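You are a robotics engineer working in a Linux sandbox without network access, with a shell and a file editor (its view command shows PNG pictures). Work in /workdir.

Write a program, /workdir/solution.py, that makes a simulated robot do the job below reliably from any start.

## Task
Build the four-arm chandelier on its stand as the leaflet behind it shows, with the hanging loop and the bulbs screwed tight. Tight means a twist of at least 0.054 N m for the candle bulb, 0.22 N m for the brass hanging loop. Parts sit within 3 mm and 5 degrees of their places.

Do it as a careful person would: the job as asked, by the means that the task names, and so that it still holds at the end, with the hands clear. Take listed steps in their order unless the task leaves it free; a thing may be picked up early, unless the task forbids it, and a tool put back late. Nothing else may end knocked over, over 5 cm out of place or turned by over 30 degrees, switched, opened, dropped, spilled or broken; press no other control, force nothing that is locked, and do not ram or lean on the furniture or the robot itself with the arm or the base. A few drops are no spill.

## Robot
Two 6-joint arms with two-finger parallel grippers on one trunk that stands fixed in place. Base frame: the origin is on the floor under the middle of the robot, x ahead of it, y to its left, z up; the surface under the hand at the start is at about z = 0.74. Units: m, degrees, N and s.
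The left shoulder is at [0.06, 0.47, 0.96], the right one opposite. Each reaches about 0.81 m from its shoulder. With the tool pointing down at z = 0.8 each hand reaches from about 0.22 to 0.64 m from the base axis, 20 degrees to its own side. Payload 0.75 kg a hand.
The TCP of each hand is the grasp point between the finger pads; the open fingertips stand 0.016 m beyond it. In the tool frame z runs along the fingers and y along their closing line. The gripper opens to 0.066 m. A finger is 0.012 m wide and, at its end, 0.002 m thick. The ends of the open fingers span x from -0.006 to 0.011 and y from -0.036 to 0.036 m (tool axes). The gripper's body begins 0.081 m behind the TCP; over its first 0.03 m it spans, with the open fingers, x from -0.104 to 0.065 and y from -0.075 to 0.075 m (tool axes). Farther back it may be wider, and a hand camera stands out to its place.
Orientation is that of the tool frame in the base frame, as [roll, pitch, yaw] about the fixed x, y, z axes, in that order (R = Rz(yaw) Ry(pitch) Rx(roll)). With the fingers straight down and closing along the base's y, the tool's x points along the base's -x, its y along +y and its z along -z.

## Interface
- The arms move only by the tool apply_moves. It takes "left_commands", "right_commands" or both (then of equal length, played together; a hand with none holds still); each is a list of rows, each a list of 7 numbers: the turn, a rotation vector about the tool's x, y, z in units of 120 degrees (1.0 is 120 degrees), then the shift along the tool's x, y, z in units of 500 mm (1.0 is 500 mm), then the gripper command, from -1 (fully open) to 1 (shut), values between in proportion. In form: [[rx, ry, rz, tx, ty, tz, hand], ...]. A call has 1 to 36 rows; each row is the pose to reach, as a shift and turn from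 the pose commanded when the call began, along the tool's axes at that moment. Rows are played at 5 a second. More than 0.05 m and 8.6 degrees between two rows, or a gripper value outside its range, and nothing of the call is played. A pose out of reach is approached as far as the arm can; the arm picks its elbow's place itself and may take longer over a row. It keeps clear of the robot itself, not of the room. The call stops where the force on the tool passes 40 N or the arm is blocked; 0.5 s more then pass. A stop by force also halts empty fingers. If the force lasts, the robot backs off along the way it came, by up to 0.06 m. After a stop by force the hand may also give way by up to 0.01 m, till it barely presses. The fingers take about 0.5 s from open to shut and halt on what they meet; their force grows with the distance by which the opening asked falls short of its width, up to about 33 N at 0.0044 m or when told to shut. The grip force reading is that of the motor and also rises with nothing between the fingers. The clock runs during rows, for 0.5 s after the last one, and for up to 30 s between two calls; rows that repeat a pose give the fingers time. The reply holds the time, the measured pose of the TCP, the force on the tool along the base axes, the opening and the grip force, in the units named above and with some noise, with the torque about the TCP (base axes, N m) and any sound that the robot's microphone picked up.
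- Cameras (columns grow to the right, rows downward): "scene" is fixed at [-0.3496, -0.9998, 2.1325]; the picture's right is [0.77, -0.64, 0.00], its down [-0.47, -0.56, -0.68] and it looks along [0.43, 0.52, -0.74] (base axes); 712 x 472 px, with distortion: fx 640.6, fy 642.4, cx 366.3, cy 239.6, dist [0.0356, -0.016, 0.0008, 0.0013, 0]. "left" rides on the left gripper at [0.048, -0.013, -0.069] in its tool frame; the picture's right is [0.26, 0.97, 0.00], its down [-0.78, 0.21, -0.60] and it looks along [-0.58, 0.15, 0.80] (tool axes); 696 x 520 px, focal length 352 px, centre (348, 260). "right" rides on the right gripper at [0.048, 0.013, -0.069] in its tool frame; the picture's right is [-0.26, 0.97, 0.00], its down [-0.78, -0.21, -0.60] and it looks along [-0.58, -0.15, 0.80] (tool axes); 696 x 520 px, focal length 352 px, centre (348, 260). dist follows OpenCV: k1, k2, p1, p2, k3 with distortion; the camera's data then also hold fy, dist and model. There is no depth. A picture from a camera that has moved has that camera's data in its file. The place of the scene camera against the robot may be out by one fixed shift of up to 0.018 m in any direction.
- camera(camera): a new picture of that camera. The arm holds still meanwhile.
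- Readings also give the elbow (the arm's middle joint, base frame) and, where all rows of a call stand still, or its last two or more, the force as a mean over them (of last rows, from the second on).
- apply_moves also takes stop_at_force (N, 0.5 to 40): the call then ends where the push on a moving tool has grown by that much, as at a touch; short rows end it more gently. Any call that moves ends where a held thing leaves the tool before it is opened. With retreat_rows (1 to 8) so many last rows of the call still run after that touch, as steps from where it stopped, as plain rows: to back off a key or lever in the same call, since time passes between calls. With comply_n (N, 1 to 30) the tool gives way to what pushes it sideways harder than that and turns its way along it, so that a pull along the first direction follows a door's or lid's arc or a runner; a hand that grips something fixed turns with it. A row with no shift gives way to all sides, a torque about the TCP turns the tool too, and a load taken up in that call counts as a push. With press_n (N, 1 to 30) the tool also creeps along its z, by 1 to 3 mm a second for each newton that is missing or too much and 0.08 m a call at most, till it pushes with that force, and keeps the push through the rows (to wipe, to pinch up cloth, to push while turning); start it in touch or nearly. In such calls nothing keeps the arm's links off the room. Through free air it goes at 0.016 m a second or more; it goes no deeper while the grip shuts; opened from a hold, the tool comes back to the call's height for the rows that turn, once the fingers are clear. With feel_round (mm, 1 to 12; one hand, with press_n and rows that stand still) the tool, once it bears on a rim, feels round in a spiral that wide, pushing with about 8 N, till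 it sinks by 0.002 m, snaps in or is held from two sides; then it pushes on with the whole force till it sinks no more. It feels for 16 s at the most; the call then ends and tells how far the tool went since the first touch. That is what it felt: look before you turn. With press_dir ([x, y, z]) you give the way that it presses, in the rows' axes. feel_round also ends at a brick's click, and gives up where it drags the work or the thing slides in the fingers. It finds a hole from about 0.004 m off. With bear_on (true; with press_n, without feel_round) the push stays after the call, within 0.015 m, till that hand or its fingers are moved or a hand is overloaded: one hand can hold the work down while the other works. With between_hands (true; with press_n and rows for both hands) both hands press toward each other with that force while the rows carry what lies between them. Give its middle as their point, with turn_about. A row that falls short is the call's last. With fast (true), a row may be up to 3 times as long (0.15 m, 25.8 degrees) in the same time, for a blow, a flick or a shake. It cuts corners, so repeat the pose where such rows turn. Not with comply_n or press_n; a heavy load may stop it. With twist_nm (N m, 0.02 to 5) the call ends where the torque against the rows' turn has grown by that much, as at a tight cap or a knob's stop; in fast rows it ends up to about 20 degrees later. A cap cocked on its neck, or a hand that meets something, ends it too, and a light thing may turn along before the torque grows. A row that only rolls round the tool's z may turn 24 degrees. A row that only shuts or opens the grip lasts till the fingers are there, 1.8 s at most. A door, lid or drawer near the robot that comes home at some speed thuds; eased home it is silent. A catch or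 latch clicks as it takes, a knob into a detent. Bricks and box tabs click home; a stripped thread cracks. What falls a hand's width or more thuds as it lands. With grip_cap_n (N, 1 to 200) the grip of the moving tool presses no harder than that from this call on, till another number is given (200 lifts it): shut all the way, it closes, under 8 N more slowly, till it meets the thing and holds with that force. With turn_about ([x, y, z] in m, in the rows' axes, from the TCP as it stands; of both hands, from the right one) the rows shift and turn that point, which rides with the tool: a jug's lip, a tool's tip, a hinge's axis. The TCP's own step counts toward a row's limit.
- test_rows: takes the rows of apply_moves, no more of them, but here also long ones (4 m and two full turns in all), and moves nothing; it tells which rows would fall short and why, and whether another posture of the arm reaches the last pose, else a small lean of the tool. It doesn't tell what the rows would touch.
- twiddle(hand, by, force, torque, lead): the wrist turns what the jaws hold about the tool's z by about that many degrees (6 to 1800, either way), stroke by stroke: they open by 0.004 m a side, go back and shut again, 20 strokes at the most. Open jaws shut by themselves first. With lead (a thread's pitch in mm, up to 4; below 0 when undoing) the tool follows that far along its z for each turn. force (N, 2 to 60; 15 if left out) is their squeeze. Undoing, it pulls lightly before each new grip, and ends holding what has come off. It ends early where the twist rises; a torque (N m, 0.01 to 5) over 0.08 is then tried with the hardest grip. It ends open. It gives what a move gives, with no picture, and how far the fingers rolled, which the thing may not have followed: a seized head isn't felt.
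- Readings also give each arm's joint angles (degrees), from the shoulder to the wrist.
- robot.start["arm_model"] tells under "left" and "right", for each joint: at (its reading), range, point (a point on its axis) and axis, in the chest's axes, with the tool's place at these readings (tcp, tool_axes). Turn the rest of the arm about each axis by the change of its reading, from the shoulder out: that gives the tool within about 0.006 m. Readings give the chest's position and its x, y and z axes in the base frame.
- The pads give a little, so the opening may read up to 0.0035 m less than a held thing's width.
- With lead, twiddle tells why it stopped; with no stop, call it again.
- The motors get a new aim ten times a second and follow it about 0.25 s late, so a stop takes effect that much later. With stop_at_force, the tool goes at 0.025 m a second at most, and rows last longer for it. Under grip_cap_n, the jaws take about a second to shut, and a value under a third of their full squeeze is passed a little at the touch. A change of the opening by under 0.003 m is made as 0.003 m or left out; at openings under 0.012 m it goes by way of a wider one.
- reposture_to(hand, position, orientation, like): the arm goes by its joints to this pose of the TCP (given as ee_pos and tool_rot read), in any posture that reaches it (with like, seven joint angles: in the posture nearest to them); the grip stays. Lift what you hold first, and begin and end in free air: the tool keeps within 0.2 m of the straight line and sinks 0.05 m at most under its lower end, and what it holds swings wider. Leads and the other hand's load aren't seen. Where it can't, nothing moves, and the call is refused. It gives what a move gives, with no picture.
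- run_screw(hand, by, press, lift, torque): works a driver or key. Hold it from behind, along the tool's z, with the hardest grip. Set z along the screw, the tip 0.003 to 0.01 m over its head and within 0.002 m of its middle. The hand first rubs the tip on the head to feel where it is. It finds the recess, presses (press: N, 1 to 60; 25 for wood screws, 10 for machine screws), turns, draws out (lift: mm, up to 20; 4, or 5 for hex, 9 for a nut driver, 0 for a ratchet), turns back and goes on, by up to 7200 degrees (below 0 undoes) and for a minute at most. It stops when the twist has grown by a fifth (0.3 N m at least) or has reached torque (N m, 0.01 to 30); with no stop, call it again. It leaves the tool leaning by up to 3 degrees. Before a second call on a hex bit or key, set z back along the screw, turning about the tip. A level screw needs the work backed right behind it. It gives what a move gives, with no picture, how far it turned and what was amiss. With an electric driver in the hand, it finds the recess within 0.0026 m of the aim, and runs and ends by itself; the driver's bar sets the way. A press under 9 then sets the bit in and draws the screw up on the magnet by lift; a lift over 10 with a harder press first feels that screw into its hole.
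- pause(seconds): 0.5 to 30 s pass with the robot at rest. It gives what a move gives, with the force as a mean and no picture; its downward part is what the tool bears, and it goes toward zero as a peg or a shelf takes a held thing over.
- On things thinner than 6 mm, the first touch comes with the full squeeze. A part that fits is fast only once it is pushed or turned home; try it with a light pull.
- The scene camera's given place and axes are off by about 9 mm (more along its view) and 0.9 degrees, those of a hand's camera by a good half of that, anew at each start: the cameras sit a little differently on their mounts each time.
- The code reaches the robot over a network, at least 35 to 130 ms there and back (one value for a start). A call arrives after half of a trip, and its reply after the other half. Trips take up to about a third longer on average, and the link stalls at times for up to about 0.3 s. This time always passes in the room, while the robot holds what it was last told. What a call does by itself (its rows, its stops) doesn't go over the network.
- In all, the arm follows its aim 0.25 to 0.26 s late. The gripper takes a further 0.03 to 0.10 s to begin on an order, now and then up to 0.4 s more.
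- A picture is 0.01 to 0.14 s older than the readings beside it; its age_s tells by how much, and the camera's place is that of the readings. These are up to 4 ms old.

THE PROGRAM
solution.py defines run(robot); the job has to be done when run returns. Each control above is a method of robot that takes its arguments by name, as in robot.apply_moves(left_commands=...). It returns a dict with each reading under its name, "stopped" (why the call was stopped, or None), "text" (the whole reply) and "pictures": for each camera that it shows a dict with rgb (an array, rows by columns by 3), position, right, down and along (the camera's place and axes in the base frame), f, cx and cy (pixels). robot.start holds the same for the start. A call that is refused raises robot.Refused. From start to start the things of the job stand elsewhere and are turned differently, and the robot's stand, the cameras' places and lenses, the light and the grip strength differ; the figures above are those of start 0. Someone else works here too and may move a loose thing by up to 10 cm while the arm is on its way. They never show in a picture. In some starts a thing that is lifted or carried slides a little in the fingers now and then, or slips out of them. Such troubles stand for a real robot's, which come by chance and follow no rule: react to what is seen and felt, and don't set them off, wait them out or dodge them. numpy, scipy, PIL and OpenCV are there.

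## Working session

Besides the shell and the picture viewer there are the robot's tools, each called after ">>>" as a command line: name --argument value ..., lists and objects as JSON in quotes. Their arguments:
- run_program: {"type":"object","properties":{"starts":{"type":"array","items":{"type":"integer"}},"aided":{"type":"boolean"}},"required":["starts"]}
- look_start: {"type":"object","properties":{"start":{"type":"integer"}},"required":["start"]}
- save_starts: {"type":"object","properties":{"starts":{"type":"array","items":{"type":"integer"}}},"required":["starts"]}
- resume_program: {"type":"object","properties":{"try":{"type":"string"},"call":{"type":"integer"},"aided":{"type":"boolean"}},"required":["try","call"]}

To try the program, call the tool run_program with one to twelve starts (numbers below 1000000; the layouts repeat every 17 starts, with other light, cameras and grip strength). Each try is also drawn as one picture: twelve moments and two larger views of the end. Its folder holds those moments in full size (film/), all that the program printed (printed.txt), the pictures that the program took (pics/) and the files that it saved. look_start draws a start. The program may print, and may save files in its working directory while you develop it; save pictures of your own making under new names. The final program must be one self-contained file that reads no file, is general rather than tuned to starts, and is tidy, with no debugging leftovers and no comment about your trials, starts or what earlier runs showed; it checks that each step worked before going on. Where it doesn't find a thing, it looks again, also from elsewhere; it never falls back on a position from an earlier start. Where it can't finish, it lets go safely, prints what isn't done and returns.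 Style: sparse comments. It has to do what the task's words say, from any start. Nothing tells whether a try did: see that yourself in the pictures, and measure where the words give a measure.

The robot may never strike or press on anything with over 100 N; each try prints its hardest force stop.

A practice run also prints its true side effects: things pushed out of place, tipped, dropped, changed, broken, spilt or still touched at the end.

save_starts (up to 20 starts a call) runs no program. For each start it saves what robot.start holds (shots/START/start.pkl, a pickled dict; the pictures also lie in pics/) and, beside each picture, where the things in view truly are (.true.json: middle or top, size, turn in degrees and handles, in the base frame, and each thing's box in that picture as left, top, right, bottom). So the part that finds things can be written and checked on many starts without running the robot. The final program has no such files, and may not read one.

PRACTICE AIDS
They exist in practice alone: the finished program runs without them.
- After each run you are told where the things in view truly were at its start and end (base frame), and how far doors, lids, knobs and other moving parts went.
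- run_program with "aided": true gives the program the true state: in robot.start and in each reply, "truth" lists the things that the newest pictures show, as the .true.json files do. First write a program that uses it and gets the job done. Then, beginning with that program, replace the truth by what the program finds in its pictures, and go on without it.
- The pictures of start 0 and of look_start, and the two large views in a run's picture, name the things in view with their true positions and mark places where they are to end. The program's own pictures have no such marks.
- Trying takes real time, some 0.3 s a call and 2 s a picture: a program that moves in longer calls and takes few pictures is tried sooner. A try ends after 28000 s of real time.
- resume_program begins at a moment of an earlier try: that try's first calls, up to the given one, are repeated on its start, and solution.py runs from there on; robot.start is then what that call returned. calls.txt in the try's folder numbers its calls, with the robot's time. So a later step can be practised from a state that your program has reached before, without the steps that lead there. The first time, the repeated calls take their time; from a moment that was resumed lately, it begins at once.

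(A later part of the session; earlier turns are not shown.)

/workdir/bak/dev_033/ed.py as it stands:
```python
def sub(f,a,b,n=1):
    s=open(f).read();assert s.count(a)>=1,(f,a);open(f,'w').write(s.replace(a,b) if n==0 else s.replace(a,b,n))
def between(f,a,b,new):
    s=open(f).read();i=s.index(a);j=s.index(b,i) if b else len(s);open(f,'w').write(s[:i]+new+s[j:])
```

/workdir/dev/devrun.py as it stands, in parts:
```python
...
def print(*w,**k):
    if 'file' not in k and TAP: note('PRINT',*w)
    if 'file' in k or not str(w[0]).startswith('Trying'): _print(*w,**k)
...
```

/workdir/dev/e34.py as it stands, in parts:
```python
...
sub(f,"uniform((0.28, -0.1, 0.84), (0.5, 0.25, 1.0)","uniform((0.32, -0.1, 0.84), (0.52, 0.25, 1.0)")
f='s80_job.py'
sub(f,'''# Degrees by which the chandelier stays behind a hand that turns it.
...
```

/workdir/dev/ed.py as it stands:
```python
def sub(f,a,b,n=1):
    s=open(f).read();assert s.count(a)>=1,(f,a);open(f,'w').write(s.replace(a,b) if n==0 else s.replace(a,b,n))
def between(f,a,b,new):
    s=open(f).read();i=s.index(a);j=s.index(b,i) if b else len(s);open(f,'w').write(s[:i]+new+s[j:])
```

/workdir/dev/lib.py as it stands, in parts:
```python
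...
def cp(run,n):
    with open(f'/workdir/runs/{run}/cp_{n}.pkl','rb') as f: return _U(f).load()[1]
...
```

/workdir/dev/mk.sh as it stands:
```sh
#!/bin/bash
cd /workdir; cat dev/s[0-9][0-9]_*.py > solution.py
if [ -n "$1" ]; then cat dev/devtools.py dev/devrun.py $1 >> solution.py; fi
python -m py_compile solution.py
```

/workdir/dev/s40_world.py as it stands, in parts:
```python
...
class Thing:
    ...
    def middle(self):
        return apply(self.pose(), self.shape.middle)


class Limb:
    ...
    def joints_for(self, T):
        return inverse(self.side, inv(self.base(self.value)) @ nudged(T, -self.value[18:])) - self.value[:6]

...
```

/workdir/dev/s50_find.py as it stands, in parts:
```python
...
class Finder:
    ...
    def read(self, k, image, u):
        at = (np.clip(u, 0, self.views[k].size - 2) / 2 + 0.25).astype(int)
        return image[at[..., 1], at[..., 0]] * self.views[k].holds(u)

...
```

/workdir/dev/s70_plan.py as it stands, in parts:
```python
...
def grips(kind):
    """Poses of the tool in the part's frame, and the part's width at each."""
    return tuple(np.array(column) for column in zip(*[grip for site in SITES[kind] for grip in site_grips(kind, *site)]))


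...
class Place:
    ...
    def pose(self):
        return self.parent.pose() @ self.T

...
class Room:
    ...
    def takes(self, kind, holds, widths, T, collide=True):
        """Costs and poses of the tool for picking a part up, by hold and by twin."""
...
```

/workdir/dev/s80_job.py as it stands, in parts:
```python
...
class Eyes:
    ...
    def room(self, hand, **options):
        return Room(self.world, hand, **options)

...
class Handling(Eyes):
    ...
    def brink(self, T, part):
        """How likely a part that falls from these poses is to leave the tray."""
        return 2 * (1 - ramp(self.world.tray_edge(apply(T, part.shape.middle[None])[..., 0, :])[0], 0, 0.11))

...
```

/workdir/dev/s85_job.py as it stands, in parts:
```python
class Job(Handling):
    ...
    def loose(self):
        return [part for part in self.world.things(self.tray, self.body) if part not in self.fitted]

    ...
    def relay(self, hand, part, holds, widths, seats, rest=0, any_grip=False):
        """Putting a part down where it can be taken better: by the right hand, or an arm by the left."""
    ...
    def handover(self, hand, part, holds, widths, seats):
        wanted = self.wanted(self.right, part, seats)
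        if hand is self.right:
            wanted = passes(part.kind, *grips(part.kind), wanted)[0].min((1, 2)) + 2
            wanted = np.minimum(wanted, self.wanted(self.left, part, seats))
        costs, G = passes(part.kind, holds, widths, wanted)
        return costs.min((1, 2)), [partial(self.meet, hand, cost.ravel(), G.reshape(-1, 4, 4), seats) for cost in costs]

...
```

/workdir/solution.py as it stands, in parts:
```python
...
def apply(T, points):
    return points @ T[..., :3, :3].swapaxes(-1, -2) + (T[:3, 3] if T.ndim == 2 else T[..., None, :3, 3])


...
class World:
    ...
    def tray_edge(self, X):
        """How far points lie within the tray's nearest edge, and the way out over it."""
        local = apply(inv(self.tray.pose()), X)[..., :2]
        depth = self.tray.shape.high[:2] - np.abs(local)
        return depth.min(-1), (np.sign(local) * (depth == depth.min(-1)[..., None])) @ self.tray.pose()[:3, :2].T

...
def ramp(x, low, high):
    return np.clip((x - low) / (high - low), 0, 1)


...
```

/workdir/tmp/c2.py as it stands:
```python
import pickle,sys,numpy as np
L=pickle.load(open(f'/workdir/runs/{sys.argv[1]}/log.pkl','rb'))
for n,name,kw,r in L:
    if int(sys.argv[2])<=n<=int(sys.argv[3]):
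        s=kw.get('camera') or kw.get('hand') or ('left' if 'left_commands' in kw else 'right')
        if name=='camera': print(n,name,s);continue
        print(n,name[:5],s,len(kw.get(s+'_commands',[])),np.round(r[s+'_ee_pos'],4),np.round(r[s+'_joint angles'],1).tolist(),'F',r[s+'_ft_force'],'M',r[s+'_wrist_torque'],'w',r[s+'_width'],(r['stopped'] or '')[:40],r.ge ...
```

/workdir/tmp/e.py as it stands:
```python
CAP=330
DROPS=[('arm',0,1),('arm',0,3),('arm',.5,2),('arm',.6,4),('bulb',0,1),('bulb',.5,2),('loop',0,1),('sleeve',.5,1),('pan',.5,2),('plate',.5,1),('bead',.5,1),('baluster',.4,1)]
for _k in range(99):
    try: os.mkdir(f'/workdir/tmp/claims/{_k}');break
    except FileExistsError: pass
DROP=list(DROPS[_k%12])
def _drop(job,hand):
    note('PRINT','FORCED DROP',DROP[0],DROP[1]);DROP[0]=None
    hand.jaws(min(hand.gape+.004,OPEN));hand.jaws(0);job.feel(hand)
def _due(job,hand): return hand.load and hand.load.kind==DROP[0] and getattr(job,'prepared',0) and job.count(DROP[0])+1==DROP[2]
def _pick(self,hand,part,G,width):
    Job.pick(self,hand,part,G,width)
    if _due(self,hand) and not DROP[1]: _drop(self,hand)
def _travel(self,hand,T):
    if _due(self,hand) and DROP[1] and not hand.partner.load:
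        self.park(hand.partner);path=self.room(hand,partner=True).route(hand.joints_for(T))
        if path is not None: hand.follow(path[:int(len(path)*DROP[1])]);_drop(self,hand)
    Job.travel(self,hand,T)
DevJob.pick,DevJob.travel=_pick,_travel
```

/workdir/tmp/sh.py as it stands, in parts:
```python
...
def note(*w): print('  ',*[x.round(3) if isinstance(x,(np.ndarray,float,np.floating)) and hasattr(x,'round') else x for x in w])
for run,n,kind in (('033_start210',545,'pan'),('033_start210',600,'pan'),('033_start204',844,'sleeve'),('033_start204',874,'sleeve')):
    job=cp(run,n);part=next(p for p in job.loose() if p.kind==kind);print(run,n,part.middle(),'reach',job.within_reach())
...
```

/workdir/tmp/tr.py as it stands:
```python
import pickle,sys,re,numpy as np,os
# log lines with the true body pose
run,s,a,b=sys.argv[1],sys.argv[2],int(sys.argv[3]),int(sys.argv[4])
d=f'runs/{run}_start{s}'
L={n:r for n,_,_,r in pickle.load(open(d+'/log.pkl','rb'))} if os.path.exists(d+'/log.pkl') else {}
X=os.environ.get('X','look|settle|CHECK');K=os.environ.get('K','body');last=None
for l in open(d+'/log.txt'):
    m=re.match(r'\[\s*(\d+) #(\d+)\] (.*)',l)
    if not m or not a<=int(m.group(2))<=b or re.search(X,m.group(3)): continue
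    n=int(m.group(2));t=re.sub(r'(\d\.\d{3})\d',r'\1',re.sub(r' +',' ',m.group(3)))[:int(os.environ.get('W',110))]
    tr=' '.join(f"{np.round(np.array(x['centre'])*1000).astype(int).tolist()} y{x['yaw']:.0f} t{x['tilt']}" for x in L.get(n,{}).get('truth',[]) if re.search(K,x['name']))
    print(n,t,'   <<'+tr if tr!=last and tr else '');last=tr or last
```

```bash
cd /workdir; export OMP_NUM_THREADS=1 OPENBLAS_NUM_THREADS=1; sed -i "s/('033_start210',600,'pan'),//; s/,('033_start204',874,'sleeve')//" tmp/sh.py; python tmp/sh.py | tail -22; cat > tmp/far.py <<'E'
exec(open('/workdir/dev/lib.py').read())
np.set_printoptions(suppress=True,precision=3,linewidth=200)
def site(k):
    for name,n,per,t0 in (('sock',78,13,-90),('t7',26,13,-90),('t20',26,13,-90),('peg',12,6,0),('sock2',16,8,0),('t39',16,8,0)):
        if k<n: return name,k//per,(k%per)*15+t0
        k-=n
for run,n in (('033_start213',271),('033_start215',270),('033_start206',219),('029_start104',None)):
    if n is None: continue
    job=cp(run,n);seats=[s for s in job.seats['arm'] if s not in job.fitted.values()]
    part=max((p for p in job.loose() if p.kind=='arm'),key=lambda p:p.middle()[0]);print(run,part.pose()[:3,3])
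    holds,widths=grips('arm');h=job.left
    c,G=job.room(h,snug=[part]).takes('arm',holds,widths,part.pose());c=c.min(1);k=np.flatnonzero(np.isfinite(c))
    on=job.handover(h,part,holds[k],widths[k],seats)[0];rl=job.relay(h,part,holds[k],widths[k],seats)[0]
    for i,a,b in zip(k,on,rl): print('  ',i,site(i),'take %.2f hand %.2f relay %.2f'%(c[i],a,b),h.joints_for(G[i,0]).round())
E
python tmp/far.py
```

```text
033_start210 545 [ 0.296 -0.271  0.76 ] reach True
 take inf cover 0.6771412946131752 reach True
   swing 6.212 right pan turn 9 0.04 from -7.479 at [ 0.353 -0.165  0.752] was 13.6 to [ 0.393 -0.156  0.752] stretch 1.21 over 0.0
   cpu 0.07078459999999998
 take 0.3524062118078457 cover 0.2391464804886989 reach False
033_start204 844 [ 0.476 -0.145  0.764] reach True
 take inf cover 0.7476910313332569 reach True
   swing 7.026 right pan turn 45 -0.02 from 10.456 at [ 0.351 -0.142  0.752] was 15.105 to [ 0.336 -0.174  0.752] stretch 0.0 over 1.187
   cpu 0.06903101
 take inf cover 0.2831922314598352 reach True
   swing 4.674 right sleeve turn 18 0.04 from 55.456 at [ 0.336 -0.174  0.752] was 6.851 to [ 0.339 -0.219  0.752] stretch 0.0 over 0.907
   cpu 0.10143854000000008
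 take 0.759783225472697 cover 0.16641075687660556 reach True
   set down arm 1.484
  now [0.489 0.313 0.821] to [0.488 0.251 0.865] turn 0.0 part [0.487 0.201 0.843] route True
   set down arm 1.492
  now [0.473 0.302 0.819] to [0.472 0.237 0.862] turn 0.0 part [0.471 0.19  0.842] route True
   set down arm 1.949
  now [0.324 0.094 0.852] to [0.493 0.226 0.872] turn 0.0 part [0.475 0.189 0.843] route True
033_start213 [0.637 0.314 0.752]
   4 ('sock', np.int64(0), np.int64(-30)) take 0.31 hand inf relay 1.76 [ 20.  48.  67.  11.  34. -15.]
   5 ('sock', np.int64(0), np.int64(-15)) take 0.08 hand inf relay 1.08 [21. 59. 41.  6. 63. -9.]
   14 ('sock', np.int64(1), np.int64(-75)) take 2.64 hand inf relay 2.26 [  31.   51.   90. -130.   43.  151.]
   15 ('sock', np.int64(1), np.int64(-60)) take 1.56 hand inf relay 1.40 [  30.   46.   87. -106.   27.  128.]
   16 ('sock', np.int64(1), np.int64(-45)) take 1.28 hand inf relay 1.43 [ 28.  45.  78. -52.  23.  74.]
   17 ('sock', np.int64(1), np.int64(-30)) take 0.26 hand inf relay 1.20 [ 26.  49.  64. -17.  39.  38.]
   18 ('sock', np.int64(1), np.int64(-15)) take 0.15 hand inf relay 1.08 [23. 60. 38. -3. 66. 26.]
   27 ('sock', np.int64(2), np.int64(-75)) take 2.77 hand inf relay 1.08 [ 38.  63.  63. -86.  63. 123.]
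   28 ('sock', np.int64(2), np.int64(-60)) take 1.01 hand inf relay 1.08 [ 36.  58.  62. -69.  56. 109.]
   29 ('sock', np.int64(2), np.int64(-45)) take 0.57 hand inf relay 1.08 [ 33.  56.  57. -47.  54.  89.]
   30 ('sock', np.int64(2), np.int64(-30)) take 0.26 hand inf relay 1.08 [ 29.  58.  46. -26.  61.  70.]
   59 ('sock', np.int64(4), np.int64(15)) take 0.62 hand inf relay 1.23 [  24.   58.   42.   -3.   64. -154.]
   60 ('sock', np.int64(4), np.int64(30)) take 0.38 hand inf relay 1.23 [  26.   48.   66.  -17.   38. -141.]
   61 ('sock', np.int64(4), np.int64(45)) take 1.32 hand inf relay 1.45 [  28.   45.   80.  -55.   22. -103.]
   62 ('sock', np.int64(4), np.int64(60)) take 1.55 hand inf relay 1.34 [  30.   47.   88. -107.   27.  -50.]
   73 ('sock', np.int64(5), np.int64(30)) take 0.26 hand inf relay 1.08 [  30.   58.   47.  -26.   61. -108.]
   74 ('sock', np.int64(5), np.int64(45)) take 0.57 hand inf relay 1.08 [ 34.  56.  58. -48.  54. -89.]
   75 ('sock', np.int64(5), np.int64(60)) take 1.01 hand inf relay 1.08 [ 37.  58.  63. -69.  56. -71.]
   82 ('t7', np.int64(0), np.int64(-30)) take 0.72 hand 2.63 relay 1.08 [  5.  64.  39.  35.  74. -93.]
   83 ('t7', np.int64(0), np.int64(-15)) take 1.06 hand inf relay 1.08 [ 10.  65.  33.  19.  77. -83.]
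   98 ('t7', np.int64(1), np.int64(15)) take 0.89 hand inf relay 1.08 [ 9. 65. 34. 19. 77. 97.]
   99 ('t7', np.int64(1), np.int64(30)) take 0.74 hand 2.14 relay 1.08 [ 4. 64. 40. 35. 73. 86.]
   107 ('t20', np.int64(0), np.int64(-45)) take 1.42 hand 1.09 relay 1.08 [   2.   66.   41.   51.   75. -101.]
   108 ('t20', np.int64(0), np.int64(-30)) take 0.68 hand inf relay 1.08 [  6.  64.  38.  35.  74. -91.]
   124 ('t20', np.int64(1), np.int64(15)) take 1.19 hand inf relay 1.08 [10. 66. 31. 19. 79. 98.]
   125 ('t20', np.int64(1), np.int64(30)) take 0.68 hand 3.55 relay 1.08 [ 6. 64. 39. 35. 74. 88.]
   126 ('t20', np.int64(1), np.int64(45)) take 1.56 hand 1.74 relay 1.08 [ 2. 66. 41. 51. 75. 79.]
   143 ('sock2', np.int64(0), np.int64(15)) take 2.65 hand inf relay 2.26 [  31.   50.   92. -130.   44.  152.]
   144 ('sock2', np.int64(0), np.int64(30)) take 1.54 hand inf relay 1.39 [  30.   45.   89. -106.   27.  128.]
   145 ('sock2', np.int64(0), np.int64(45)) take 1.26 hand inf relay 1.44 [ 28.  44.  80. -52.  23.  74.]
   154 ('sock2', np.int64(1), np.int64(60)) take 1.30 hand inf relay 1.45 [  28.   44.   81.  -55.   23. -103.]
   155 ('sock2', np.int64(1), np.int64(75)) take 1.53 hand inf relay 1.32 [  30.   45.   89. -107.   27.  -50.]
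033_start215 [0.607 0.241 0.752]
   4 ('sock', np.int64(0), np.int64(-30)) take 0.29 hand inf relay 1.59 [30. 46. 69. -2. 35. -2.]
   5 ('sock', np.int64(0), np.int64(-15)) take 0.07 hand inf relay 1.08 [30. 57. 44. -2. 64. -2.]
   14 ('sock', np.int64(1), np.int64(-75)) take 2.22 hand inf relay 1.85 [  42.   52.   88. -123.   49.  144.]
   15 ('sock', np.int64(1), np.int64(-60)) take 1.13 hand inf relay 1.20 [  40.   47.   85. -100.   35.  122.]
   16 ('sock', np.int64(1), np.int64(-45)) take 0.69 hand inf relay 1.18 [ 38.  46.  77. -59.  32.  80.]
   17 ('sock', np.int64(1), np.int64(-30)) take 0.26 hand inf relay 1.08 [ 35.  50.  63. -26.  45.  48.]
   18 ('sock', np.int64(1), np.int64(-15)) take 0.11 hand inf relay 1.08 [ 33.  60.  39. -10.  69.  33.]
   28 ('sock', np.int64(2), np.int64(-60)) take 1.06 hand inf relay 1.08 [ 46.  61.  55. -70.  66. 107.]
   29 ('sock', np.int64(2), np.int64(-45)) take 0.58 hand inf relay 1.08 [ 43.  59.  51. -51.  64.  92.]
   30 ('sock', np.int64(2), np.int64(-30)) take 0.27 hand inf relay 1.08 [ 39.  61.  41. -32.  69.  76.]
   59 ('sock', np.int64(4), np.int64(15)) take 0.31 hand inf relay 1.14 [  33.   58.   43.  -11.   67. -146.]
   60 ('sock', np.int64(4), np.int64(30)) take 0.26 hand inf relay 1.08 [  36.   49.   65.  -27.   44. -131.]
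   61 ('sock', np.int64(4), np.int64(45)) take 0.71 hand inf relay 1.18 [ 38.  46.  78. -61.  31. -97.]
   62 ('sock', np.int64(4), np.int64(60)) take 1.13 hand inf relay 1.21 [  41.   48.   85. -102.   35.  -57.]
   73 ('sock', np.int64(5), np.int64(30)) take 0.26 hand inf relay 1.08 [  39.   60.   43.  -32.   69. -103.]
   74 ('sock', np.int64(5), np.int64(45)) take 0.58 hand inf relay 1.08 [ 43.  59.  52. -51.  64. -87.]
   75 ('sock', np.int64(5), np.int64(60)) take 1.10 hand inf relay 1.15 [ 46.  62.  55. -70.  66. -72.]
   80 ('t7', np.int64(0), np.int64(-60)) take 1.08 hand 0.00 relay 1.08 [   6.   62.   59.   64.   72. -117.]
   81 ('t7', np.int64(0), np.int64(-45)) take 0.56 hand 0.75 relay 1.08 [  10.   58.   59.   48.   66. -105.]
   82 ('t7', np.int64(0), np.int64(-30)) take 0.25 hand 2.60 relay 1.08 [ 14.  56.  55.  31.  66. -91.]
   83 ('t7', np.int64(0), np.int64(-15)) take 0.06 hand inf relay 1.08 [ 19.  58.  48.  13.  71. -78.]
   84 ('t7', np.int64(0), np.int64(0)) take 0.59 hand inf relay 1.08 [ 23.  64.  34.  -2.  82. -68.]
   97 ('t7', np.int64(1), np.int64(0)) take 0.30 hand inf relay 1.08 [ 23.  63.  36.  -2.  81. 111.]
   98 ('t7', np.int64(1), np.int64(15)) take 0.06 hand inf relay 1.08 [ 18.  57.  49.  13.  70. 101.]
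   99 ('t7', np.int64(1), np.int64(30)) take 0.25 hand 2.11 relay 1.08 [13. 56. 56. 31. 65. 88.]
   100 ('t7', np.int64(1), np.int64(45)) take 0.56 hand 1.02 relay 1.08 [ 9. 58. 59. 48. 66. 74.]
   101 ('t7', np.int64(1), np.int64(60)) take 1.16 hand 0.00 relay 1.08 [ 6. 62. 59. 64. 72. 63.]
   106 ('t20', np.int64(0), np.int64(-60)) take 1.01 hand 0.00 relay 1.08 [   8.   61.   59.   64.   71. -115.]
   107 ('t20', np.int64(0), np.int64(-45)) take 0.56 hand 1.09 relay 1.08 [  11.   57.   58.   48.   66. -103.]
   108 ('t20', np.int64(0), np.int64(-30)) take 0.25 hand inf relay 1.08 [ 15.  56.  54.  30.  66. -89.]
   109 ('t20', np.int64(0), np.int64(-15)) take 0.06 hand inf relay 1.08 [ 20.  58.  45.  13.  73. -76.]
   123 ('t20', np.int64(1), np.int64(0)) take 0.95 hand inf relay 1.08 [ 24.  65.  31.  -2.  85. 112.]
   124 ('t20', np.int64(1), np.int64(15)) take 0.06 hand inf relay 1.08 [ 19.  58.  46.  13.  72. 103.]
   125 ('t20', np.int64(1), np.int64(30)) take 0.25 hand 3.52 relay 1.08 [15. 56. 54. 30. 66. 90.]
   126 ('t20', np.int64(1), np.int64(45)) take 0.56 hand 1.70 relay 1.08 [11. 57. 58. 48. 66. 76.]
   127 ('t20', np.int64(1), np.int64(60)) take 1.06 hand 0.76 relay 1.08 [ 7. 62. 58. 64. 71. 64.]
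   143 ('sock2', np.int64(0), np.int64(15)) take 2.21 hand inf relay 1.84 [  42.   51.   89. -123.   50.  145.]
   144 ('sock2', np.int64(0), np.int64(30)) take 1.12 hand inf relay 1.20 [  41.   46.   86. -100.   35.  122.]
   145 ('sock2', np.int64(0), np.int64(45)) take 0.68 hand inf relay 1.17 [ 38.  45.  78. -59.  32.  81.]
   154 ('sock2', np.int64(1), np.int64(60)) take 0.70 hand inf relay 1.17 [ 39.  45.  79. -61.  32. -97.]
   155 ('sock2', np.int64(1), np.int64(75)) take 1.13 hand inf relay 1.20 [  41.   46.   87. -102.   36.  -56.]
033_start206 [0.664 0.301 0.752]
   4 ('sock', np.int64(0), np.int64(-30)) take 0.26 hand inf relay 1.33 [ 22.  52.  59.   7.  41. -14.]
   14 ('sock', np.int64(1), np.int64(-75)) take 2.47 hand inf relay 2.14 [  32.   54.   84. -130.   45.  146.]
   15 ('sock', np.int64(1), np.int64(-60)) take 1.34 hand inf relay 1.31 [  31.   50.   80. -103.   30.  120.]
   16 ('sock', np.int64(1), np.int64(-45)) take 0.85 hand inf relay 1.31 [ 29.  49.  71. -51.  29.  68.]
   17 ('sock', np.int64(1), np.int64(-30)) take 0.26 hand inf relay 1.08 [ 27.  54.  55. -19.  47.  36.]
   28 ('sock', np.int64(2), np.int64(-60)) take 1.56 hand inf relay 1.15 [ 37.  63.  52. -69.  61. 102.]
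   29 ('sock', np.int64(2), np.int64(-45)) take 0.68 hand inf relay 1.15 [ 34.  62.  46. -48.  61.  84.]
   60 ('sock', np.int64(4), np.int64(30)) take 0.43 hand inf relay 1.08 [  27.   53.   57.  -19.   45. -143.]
   61 ('sock', np.int64(4), np.int64(45)) take 0.89 hand inf relay 1.30 [  29.   49.   73.  -53.   28. -109.]
   62 ('sock', np.int64(4), np.int64(60)) take 1.34 hand inf relay 1.31 [  31.   50.   81. -105.   30.  -58.]
   73 ('sock', np.int64(5), np.int64(30)) take 1.44 hand inf relay 1.07 [  31.   66.   32.  -28.   70. -113.]
   74 ('sock', np.int64(5), np.int64(45)) take 0.97 hand inf relay 1.07 [ 35.  62.  47. -48.  61. -95.]
   143 ('sock2', np.int64(0), np.int64(15)) take 2.48 hand inf relay 2.14 [  32.   53.   85. -130.   46.  147.]
   144 ('sock2', np.int64(0), np.int64(30)) take 1.33 hand inf relay 1.30 [  31.   48.   82. -103.   30.  121.]
   145 ('sock2', np.int64(0), np.int64(45)) take 0.84 hand inf relay 1.29 [ 29.  48.  73. -51.  29.  68.]
   154 ('sock2', np.int64(1), np.int64(60)) take 0.88 hand inf relay 1.30 [  29.   48.   74.  -53.   28. -109.]
   155 ('sock2', np.int64(1), np.int64(75)) take 1.33 hand inf relay 1.30 [  31.   49.   83. -105.   31.  -57.]
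```

```bash
cd /workdir; K='zz' W=100 X='look|watch|locate|sunk|probe|CHECK|found|MISS' python tmp/tr.py 033 215 270 312 | cut -c1-110; python tmp/c2.py 033_start215 282 287 | cut -c1-150; K='zz' W=100 X='look|watch|locate|sunk|probe|CHECK|found|MISS|settle' python tmp/tr.py 033 213 390 425 | cut -c1-110
```

```text
270 rests arm 0.772 [-0.4 -0.2 0.1 0.6 0.4 -0.2] 
270 plan arm left cost 1.599 take 0.999 grip 106 meet 
273 grasp arm support 0.596 moved [-1.4 -2.3 0. 0. -0. -0.2] 
276  settle [-0.172 -0.264 2.363] q [ 0. -0.31 0.24 0.14 0.05 -0.25] 
277  settle [-0.461 1.317 1.455] q [-0.1 -0.35 0.32 -0.21 0.06 -0.3 ] 
278  settle [ 3.272 1.002 -0.922] q [-0.09 0.45 -0.91 -0.27 -0.16 0.51] 
279  settle [-1.194 -1.099 1.056] q [ 0.15 -0.25 0.18 -0.22 0.04 0.18] 
280  settle [-0.882 -0.587 0.548] q [ 0.16 -0.43 0.5 -0.34 -0.37 -0.11] 
281  settle [-0.685 -0.495 0.754] q [ 0.16 -0.46 0.45 -0.45 -0.4 -0.06] 
282  settle [ 0.214 0.109 -0.048] q [ 0.15 -0.49 0.5 -0.6 -0.77 -0.3 ] 
283 shut 0.000 width 0.007 for 0.007 
284 STOP apply_moves {} stopped in row 6 (left hand): the force on the tool passed its limit at 40 N (th 
287 PRINT Trying again: the arm is stuck. 
294 plan arm left cost 1.406 take 0.806 grip 101 meet 
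296 grasp arm support 0.872 moved [-0.6 -0.9 0. 0. -0. -0. ] 
298  settle [-0.26 0.414 1.027] q [-0.06 -0.29 0.46 0.24 -0.16 -0.15] 
299 shut 0.001 width 0.007 for 0.007 
301 deliver arm left 0.600 meet 
301 meet 0.235 [ 0.39 -0.027 0.809] 0.523 
303 plan arm right cost 0.000 take 0.000 grip 58 fit 
305 grasp arm support 0.707 moved [-0.2 1.3 1.3 -1. 0.6 0.4] 
308  settle [0.083 0.246 0.73 ] q [ 0.04 -0.06 -0.05 -0.08 0.04 0.11] 
309 shut 0.000 width 0.017 for 0.018 
282 apply left 2 [0.5991 0.2279 0.8051] [7.3, 60.7, 0.0, 58.9, 64.7, 71.9, -115.2] F [2.6, -0.7, 1.9] M [0.23, -0.13, 0.13] w 0.0181  
283 apply left 2 [0.5991 0.228  0.8053] [7.3, 60.8, 0.0, 58.9, 64.8, 72.0, -115.2] F [-9.2, 0.2, 4.1] M [0.27, -0.14, 0.23] w 0.007  
284 apply left 6 [0.5983 0.231  0.8084] [7.1, 59.8, 0.0, 60.0, 64.4, 71.7, -114.0] F [-0.7, 0.1, -1.0] M [0.04, 0.22, -0.24] w 0.007 stopped in row 6 
285 apply left 2 [0.5996 0.2302 0.8109] [7.1, 60.1, 0.0, 58.9, 64.2, 72.3, -115.1] F [-15.5, 4.2, 0.9] M [0.35, -0.12, 0.21] w 0.007  
286 apply left 4 [0.6011 0.2289 0.8167] [7.1, 59.6, 0.0, 58.9, 64.6, 72.4, -115.5] F [19.8, -3.3, -8.7] M [0.01, -0.11, 0.19] w 0.0181  
287 apply left 5 [0.6029 0.2711 0.8536] [2.7, 55.0, 0.0, 60.8, 62.9, 77.1, -116.4] F [17.2, -1.0, -8.4] M [0.0, -0.16, 0.3] w 0.0181  
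390 plan arm left cost 2.541 take 1.002 grip 100 meet 
393 grasp arm support 0.846 moved [-2.6 0.4 0. 0. 0. 0.1] 
402 shut 0.002 width 0.007 for 0.007 
404 deliver arm left 1.498 meet 
404 meet 1.173 [0.352 0.102 0.808] 3.209 
406 plan arm right cost 0.789 take 0.039 grip 7 fit 
408 grasp arm support 0.923 moved [-0.4 -0.3 -0.3 -0.3 -0.3 0.3] 
414 shut 0.000 width 0.017 for 0.018 
418 deliver arm right 0.753 fit 
```

```bash
cd /workdir; cd dev; python - <<'E'
from ed import *
sub('s80_job.py',"return 2 * (1 - ramp(self.world.tray_edge(apply(T, part.shape.middle[None])[..., 0, :])[0], 0, 0.11))","return 1.5 * (1 - ramp(self.world.tray_edge(apply(T, part.shape.middle[None])[..., 0, :])[0], -0.01, 0.1))")
E
cd ..; echo "CAP=14" > tmp/e.py; dev/mk.sh tmp/e.py; python -c "import ast;ast.parse(open('solution.py').read())"
```

```text
(no output)
```

>>> run_program --starts '[210]' --aided true

```text
start 210: the program ran to its end; ended at 94 s after 38 calls; force stops 0; side effects: ch cover is still touched; picture: runs/034_start210/film.png
truly, at the start (base frame, m): brass chandelier body middle [0.483, -0.081, 0.848], turned 76.0 degrees; curved brass arm middle [0.331, 0.207, 0.793], turned -90.0 degrees; brass drip pan middle [0.299, -0.271, 0.759], turned -121.0 degrees; ivory candle sleeve middle [0.344, -0.538, 0.754], turned -1.0 degrees; curved brass arm middle [0.406, 0.207, 0.793], turned -90.0 degrees; brass drip pan middle [0.326, -0.09, 0.759], turned -112.0 degrees; ivory candle sleeve middle [0.36, -0.384, 0.772], turned -164.0 degrees; curved brass arm middle [0.481, 0.207, 0.793], turned -90.0 degrees; brass drip pan middle [0.441, -0.297, 0.759], turned 119.0 degrees; ivory candle sleeve middle [0.531, -0.518, 0.76], turned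 18.0 degrees; curved brass arm middle [0.554, 0.207, 0.793], turned -90.0 degrees; brass drip pan middle [0.568, -0.236, 0.759], turned -80.0 degrees; ivory candle sleeve middle [0.542, -0.337, 0.772], turned -84.0 degrees; brass clamping plate middle [0.276, -0.174, 0.755], turned 82.0 degrees; teal baluster middle [0.343, 0.011, 0.778], turned -79.0 degrees; amber bead middle [0.48, 0.08, 0.767], turned -90.0 degrees
truly, at the end (base frame, m): brass chandelier body middle [0.483, -0.081, 0.848], turned 76.0 degrees; curved brass arm middle [0.331, 0.207, 0.793], turned -90.0 degrees; brass drip pan middle [0.299, -0.271, 0.759], turned -121.0 degrees; ivory candle sleeve middle [0.344, -0.538, 0.754], turned -1.0 degrees; curved brass arm middle [0.406, 0.207, 0.793], turned -90.0 degrees; brass drip pan middle [0.326, -0.09, 0.759], turned -112.0 degrees; ivory candle sleeve middle [0.36, -0.384, 0.772], turned -164.0 degrees; curved brass arm middle [0.481, 0.207, 0.793], turned -90.0 degrees; brass drip pan middle [0.441, -0.297, 0.759], turned 119.0 degrees; ivory candle sleeve middle [0.531, -0.518, 0.76], turned 18.0 degrees; curved brass arm middle [0.554, 0.207, 0.793], turned -90.0 degrees; brass drip pan middle [0.568, -0.236, 0.759], turned -80.0 degrees; ivory candle sleeve middle [0.542, -0.337, 0.772], turned -84.0 degrees; brass clamping plate middle [0.438, -0.534, 0.767], turned 75.0 degrees; teal baluster middle [0.343, 0.011, 0.778], turned -79.0 degrees; amber bead middle [0.48, 0.08, 0.767], turned -90.0 degrees
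```

```bash
cd /workdir && cp -r dev bak/dev_035; echo "CAP=330" > tmp/e.py; dev/mk.sh tmp/e.py; wc solution.py; tail -5 solution.py; python -c "import ast;ast.parse(open('solution.py').read())"; cat dev/devrun.py
```

```text
  2637  16183 135229 solution.py
        checkpoint(TAP,job,'end');job.finish()
    except Enough: pass
    except Exception: traceback.print_exc(file=sys.stdout)
CAP=330
import pickle,time,os,sys,traceback
class Tap:
    """dev: records calls"""
    def __init__(s,robot): s.r=robot;s.start=robot.start;s.log=[];s.n=0;s.Refused=robot.Refused;s.t=robot.start.get('t',0);s.pic=0;s.truth=None
    def __getattr__(s,name):
        if name.startswith('__'): raise AttributeError(name)
        f=getattr(s.r,name)
        def call(**kw):
            s.n+=1
            try: r=f(**kw)
            except s.Refused as e: note('REFUSED',name,str(e)[:300]);raise
            s.t=r.get('t',s.t)
            q={k:v for k,v in r.items() if k!='pictures'}
            q['pictures']={c:{k:v for k,v in p.items() if k!='rgb'} for c,p in r.get('pictures',{}).items()}
            if r.get('stopped') or 'as far as the arm' in r['text']: note('STOP',name,{k:v for k,v in kw.items() if 'commands' not in k},r.get('stopped'),'|',r['text'][:230].replace('\n',' '))
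            if r.get('sound'): note('SOUND',r['sound'])
            with open('log.pks','ab') as h: pickle.dump((s.n,name,kw,q),h)
            s.pic+=name=='camera'
            if s.pic>CAP: s.pic=-9999;raise Enough
            return r
        return call
def fm(w):
    if isinstance(w,np.ndarray): return str(w.real.round(2) if w.dtype==complex else (w/U6).round(1) if w.shape==(6,) else w.round(4))
    return f'{w:.4f}' if isinstance(w,float) else str(w)
TAP=None
def note(*w):
    with open("log.txt","a") as f: print(f"[{TAP.t:4.0f} #{TAP.n}]",*map(fm,w),file=f)
_print=print
def print(*w,**k):
    if 'file' not in k and TAP: note('PRINT',*w)
    if 'file' in k or not str(w[0]).startswith('Trying'): _print(*w,**k)
def show(t,T=None):
    sd=np.sqrt(np.diag(t.belief.cov)[t.ids])/U6
    return f"{t.kind} {(t.value[:3,3]*1000).round(1)} {(turn_vector(t.value[:3,:3])/DEG).round(1) if T is None else (twist_between(T,t.value)/U6).round(1)} sd {sd.round(1)}"
class _P(pickle.Pickler):
    def persistent_id(s,o): return 'robot' if isinstance(o,Tap) else ('shape',next(k for k,v in SHAPES.items() if v is o)) if isinstance(o,Shape) and o is not FINGERTIP else None
class _U(pickle.Unpickler):
    def persistent_load(s,p): return s.robot if p=='robot' else SHAPES[p[1]]
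    def find_class(s,m,n): return globals()[n] if n in globals() and not m.startswith(('numpy','scipy','builtins')) else super().find_class(m,n)
def checkpoint(robot,state,name):
    sys.modules.setdefault(World.__module__,type(sys)('m')).__dict__.update(globals())
    with open(f'cp_{robot.n}.pkl','wb') as f: _P(f).dump((robot.n,state))
    note('CHECKPOINT',name)
def restore(robot,path):
    with open(path,'rb') as f:
        u=_U(f);u.robot=robot;robot.n,state=u.load();return state
_look,_absorb=Hand.look,World.absorb
def look(self):
    v=_look(self);v.n=TAP.n;return v
Hand.look=look
def absorb(self,view,hint=None):
    if SNAP and not hasattr(view,'outlines'):
        sys.modules.setdefault(World.__module__,type(sys)('m')).__dict__.update(globals())
        with open(f'b_{view.n}.pkl','wb') as f: _P(f).dump((self,view.hand,view.q,view.width,cv2.imencode('.png',view.rgb,[cv2.IMWRITE_PNG_COMPRESSION,1])[1],view.f,view.centre))
    _absorb(self,view,hint)
    cv2.imwrite(f'v_{view.n}.jpg',drawn(view),[1,88])
    if VERBOSE: note('   look',view.n,view.hand.side,fmt({t:s for t,s in view.support.items() if len(view.outlines[t])>25}))
World.absorb=absorb
SNAP=VERBOSE=True
RESUME=None
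CAP=290
STOP_AFTER=None
class Enough(Exception): pass
class DevJob(Job):
    def mount(self,kind):
        if STOP_AFTER and STOP_AFTER(self,kind): raise Enough
        checkpoint(TAP,self,f'mount {kind} {self.count(kind)}');super().mount(kind)
    def bring_body(self):
        checkpoint(TAP,self,'body');super().bring_body()
    def make_room(self):
        checkpoint(TAP,self,'room');super().make_room();self.prepared=True
    def find(self,views,points):
        before=[p for p in self.world.parts if not p.known]
        super().find(views,points)
        for p in before: note('found' if p.known else 'MISSING',p.kind,*([p.pose()[:3,3],'lean',round(float(lean(p.pose())),1),'yaw',round(float(heading(p.pose()[:,0]))),'score',round(float(p.score),2)] if p.known else []))
def run(robot):
    global TAP
    TAP=Tap(robot);job=restore(TAP,RESUME) if RESUME and robot.start['t']>5 else DevJob(TAP)
    try:
        try:
            if not getattr(job,'prepared',0): job.prepare()
            job.assemble()
        except (Hopeless,Trouble,robot.Refused) as trouble:
            print(f"Giving up: {trouble}.")
        checkpoint(TAP,job,'end');job.finish()
    except Enough: pass
    except Exception: traceback.print_exc(file=sys.stdout)
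```

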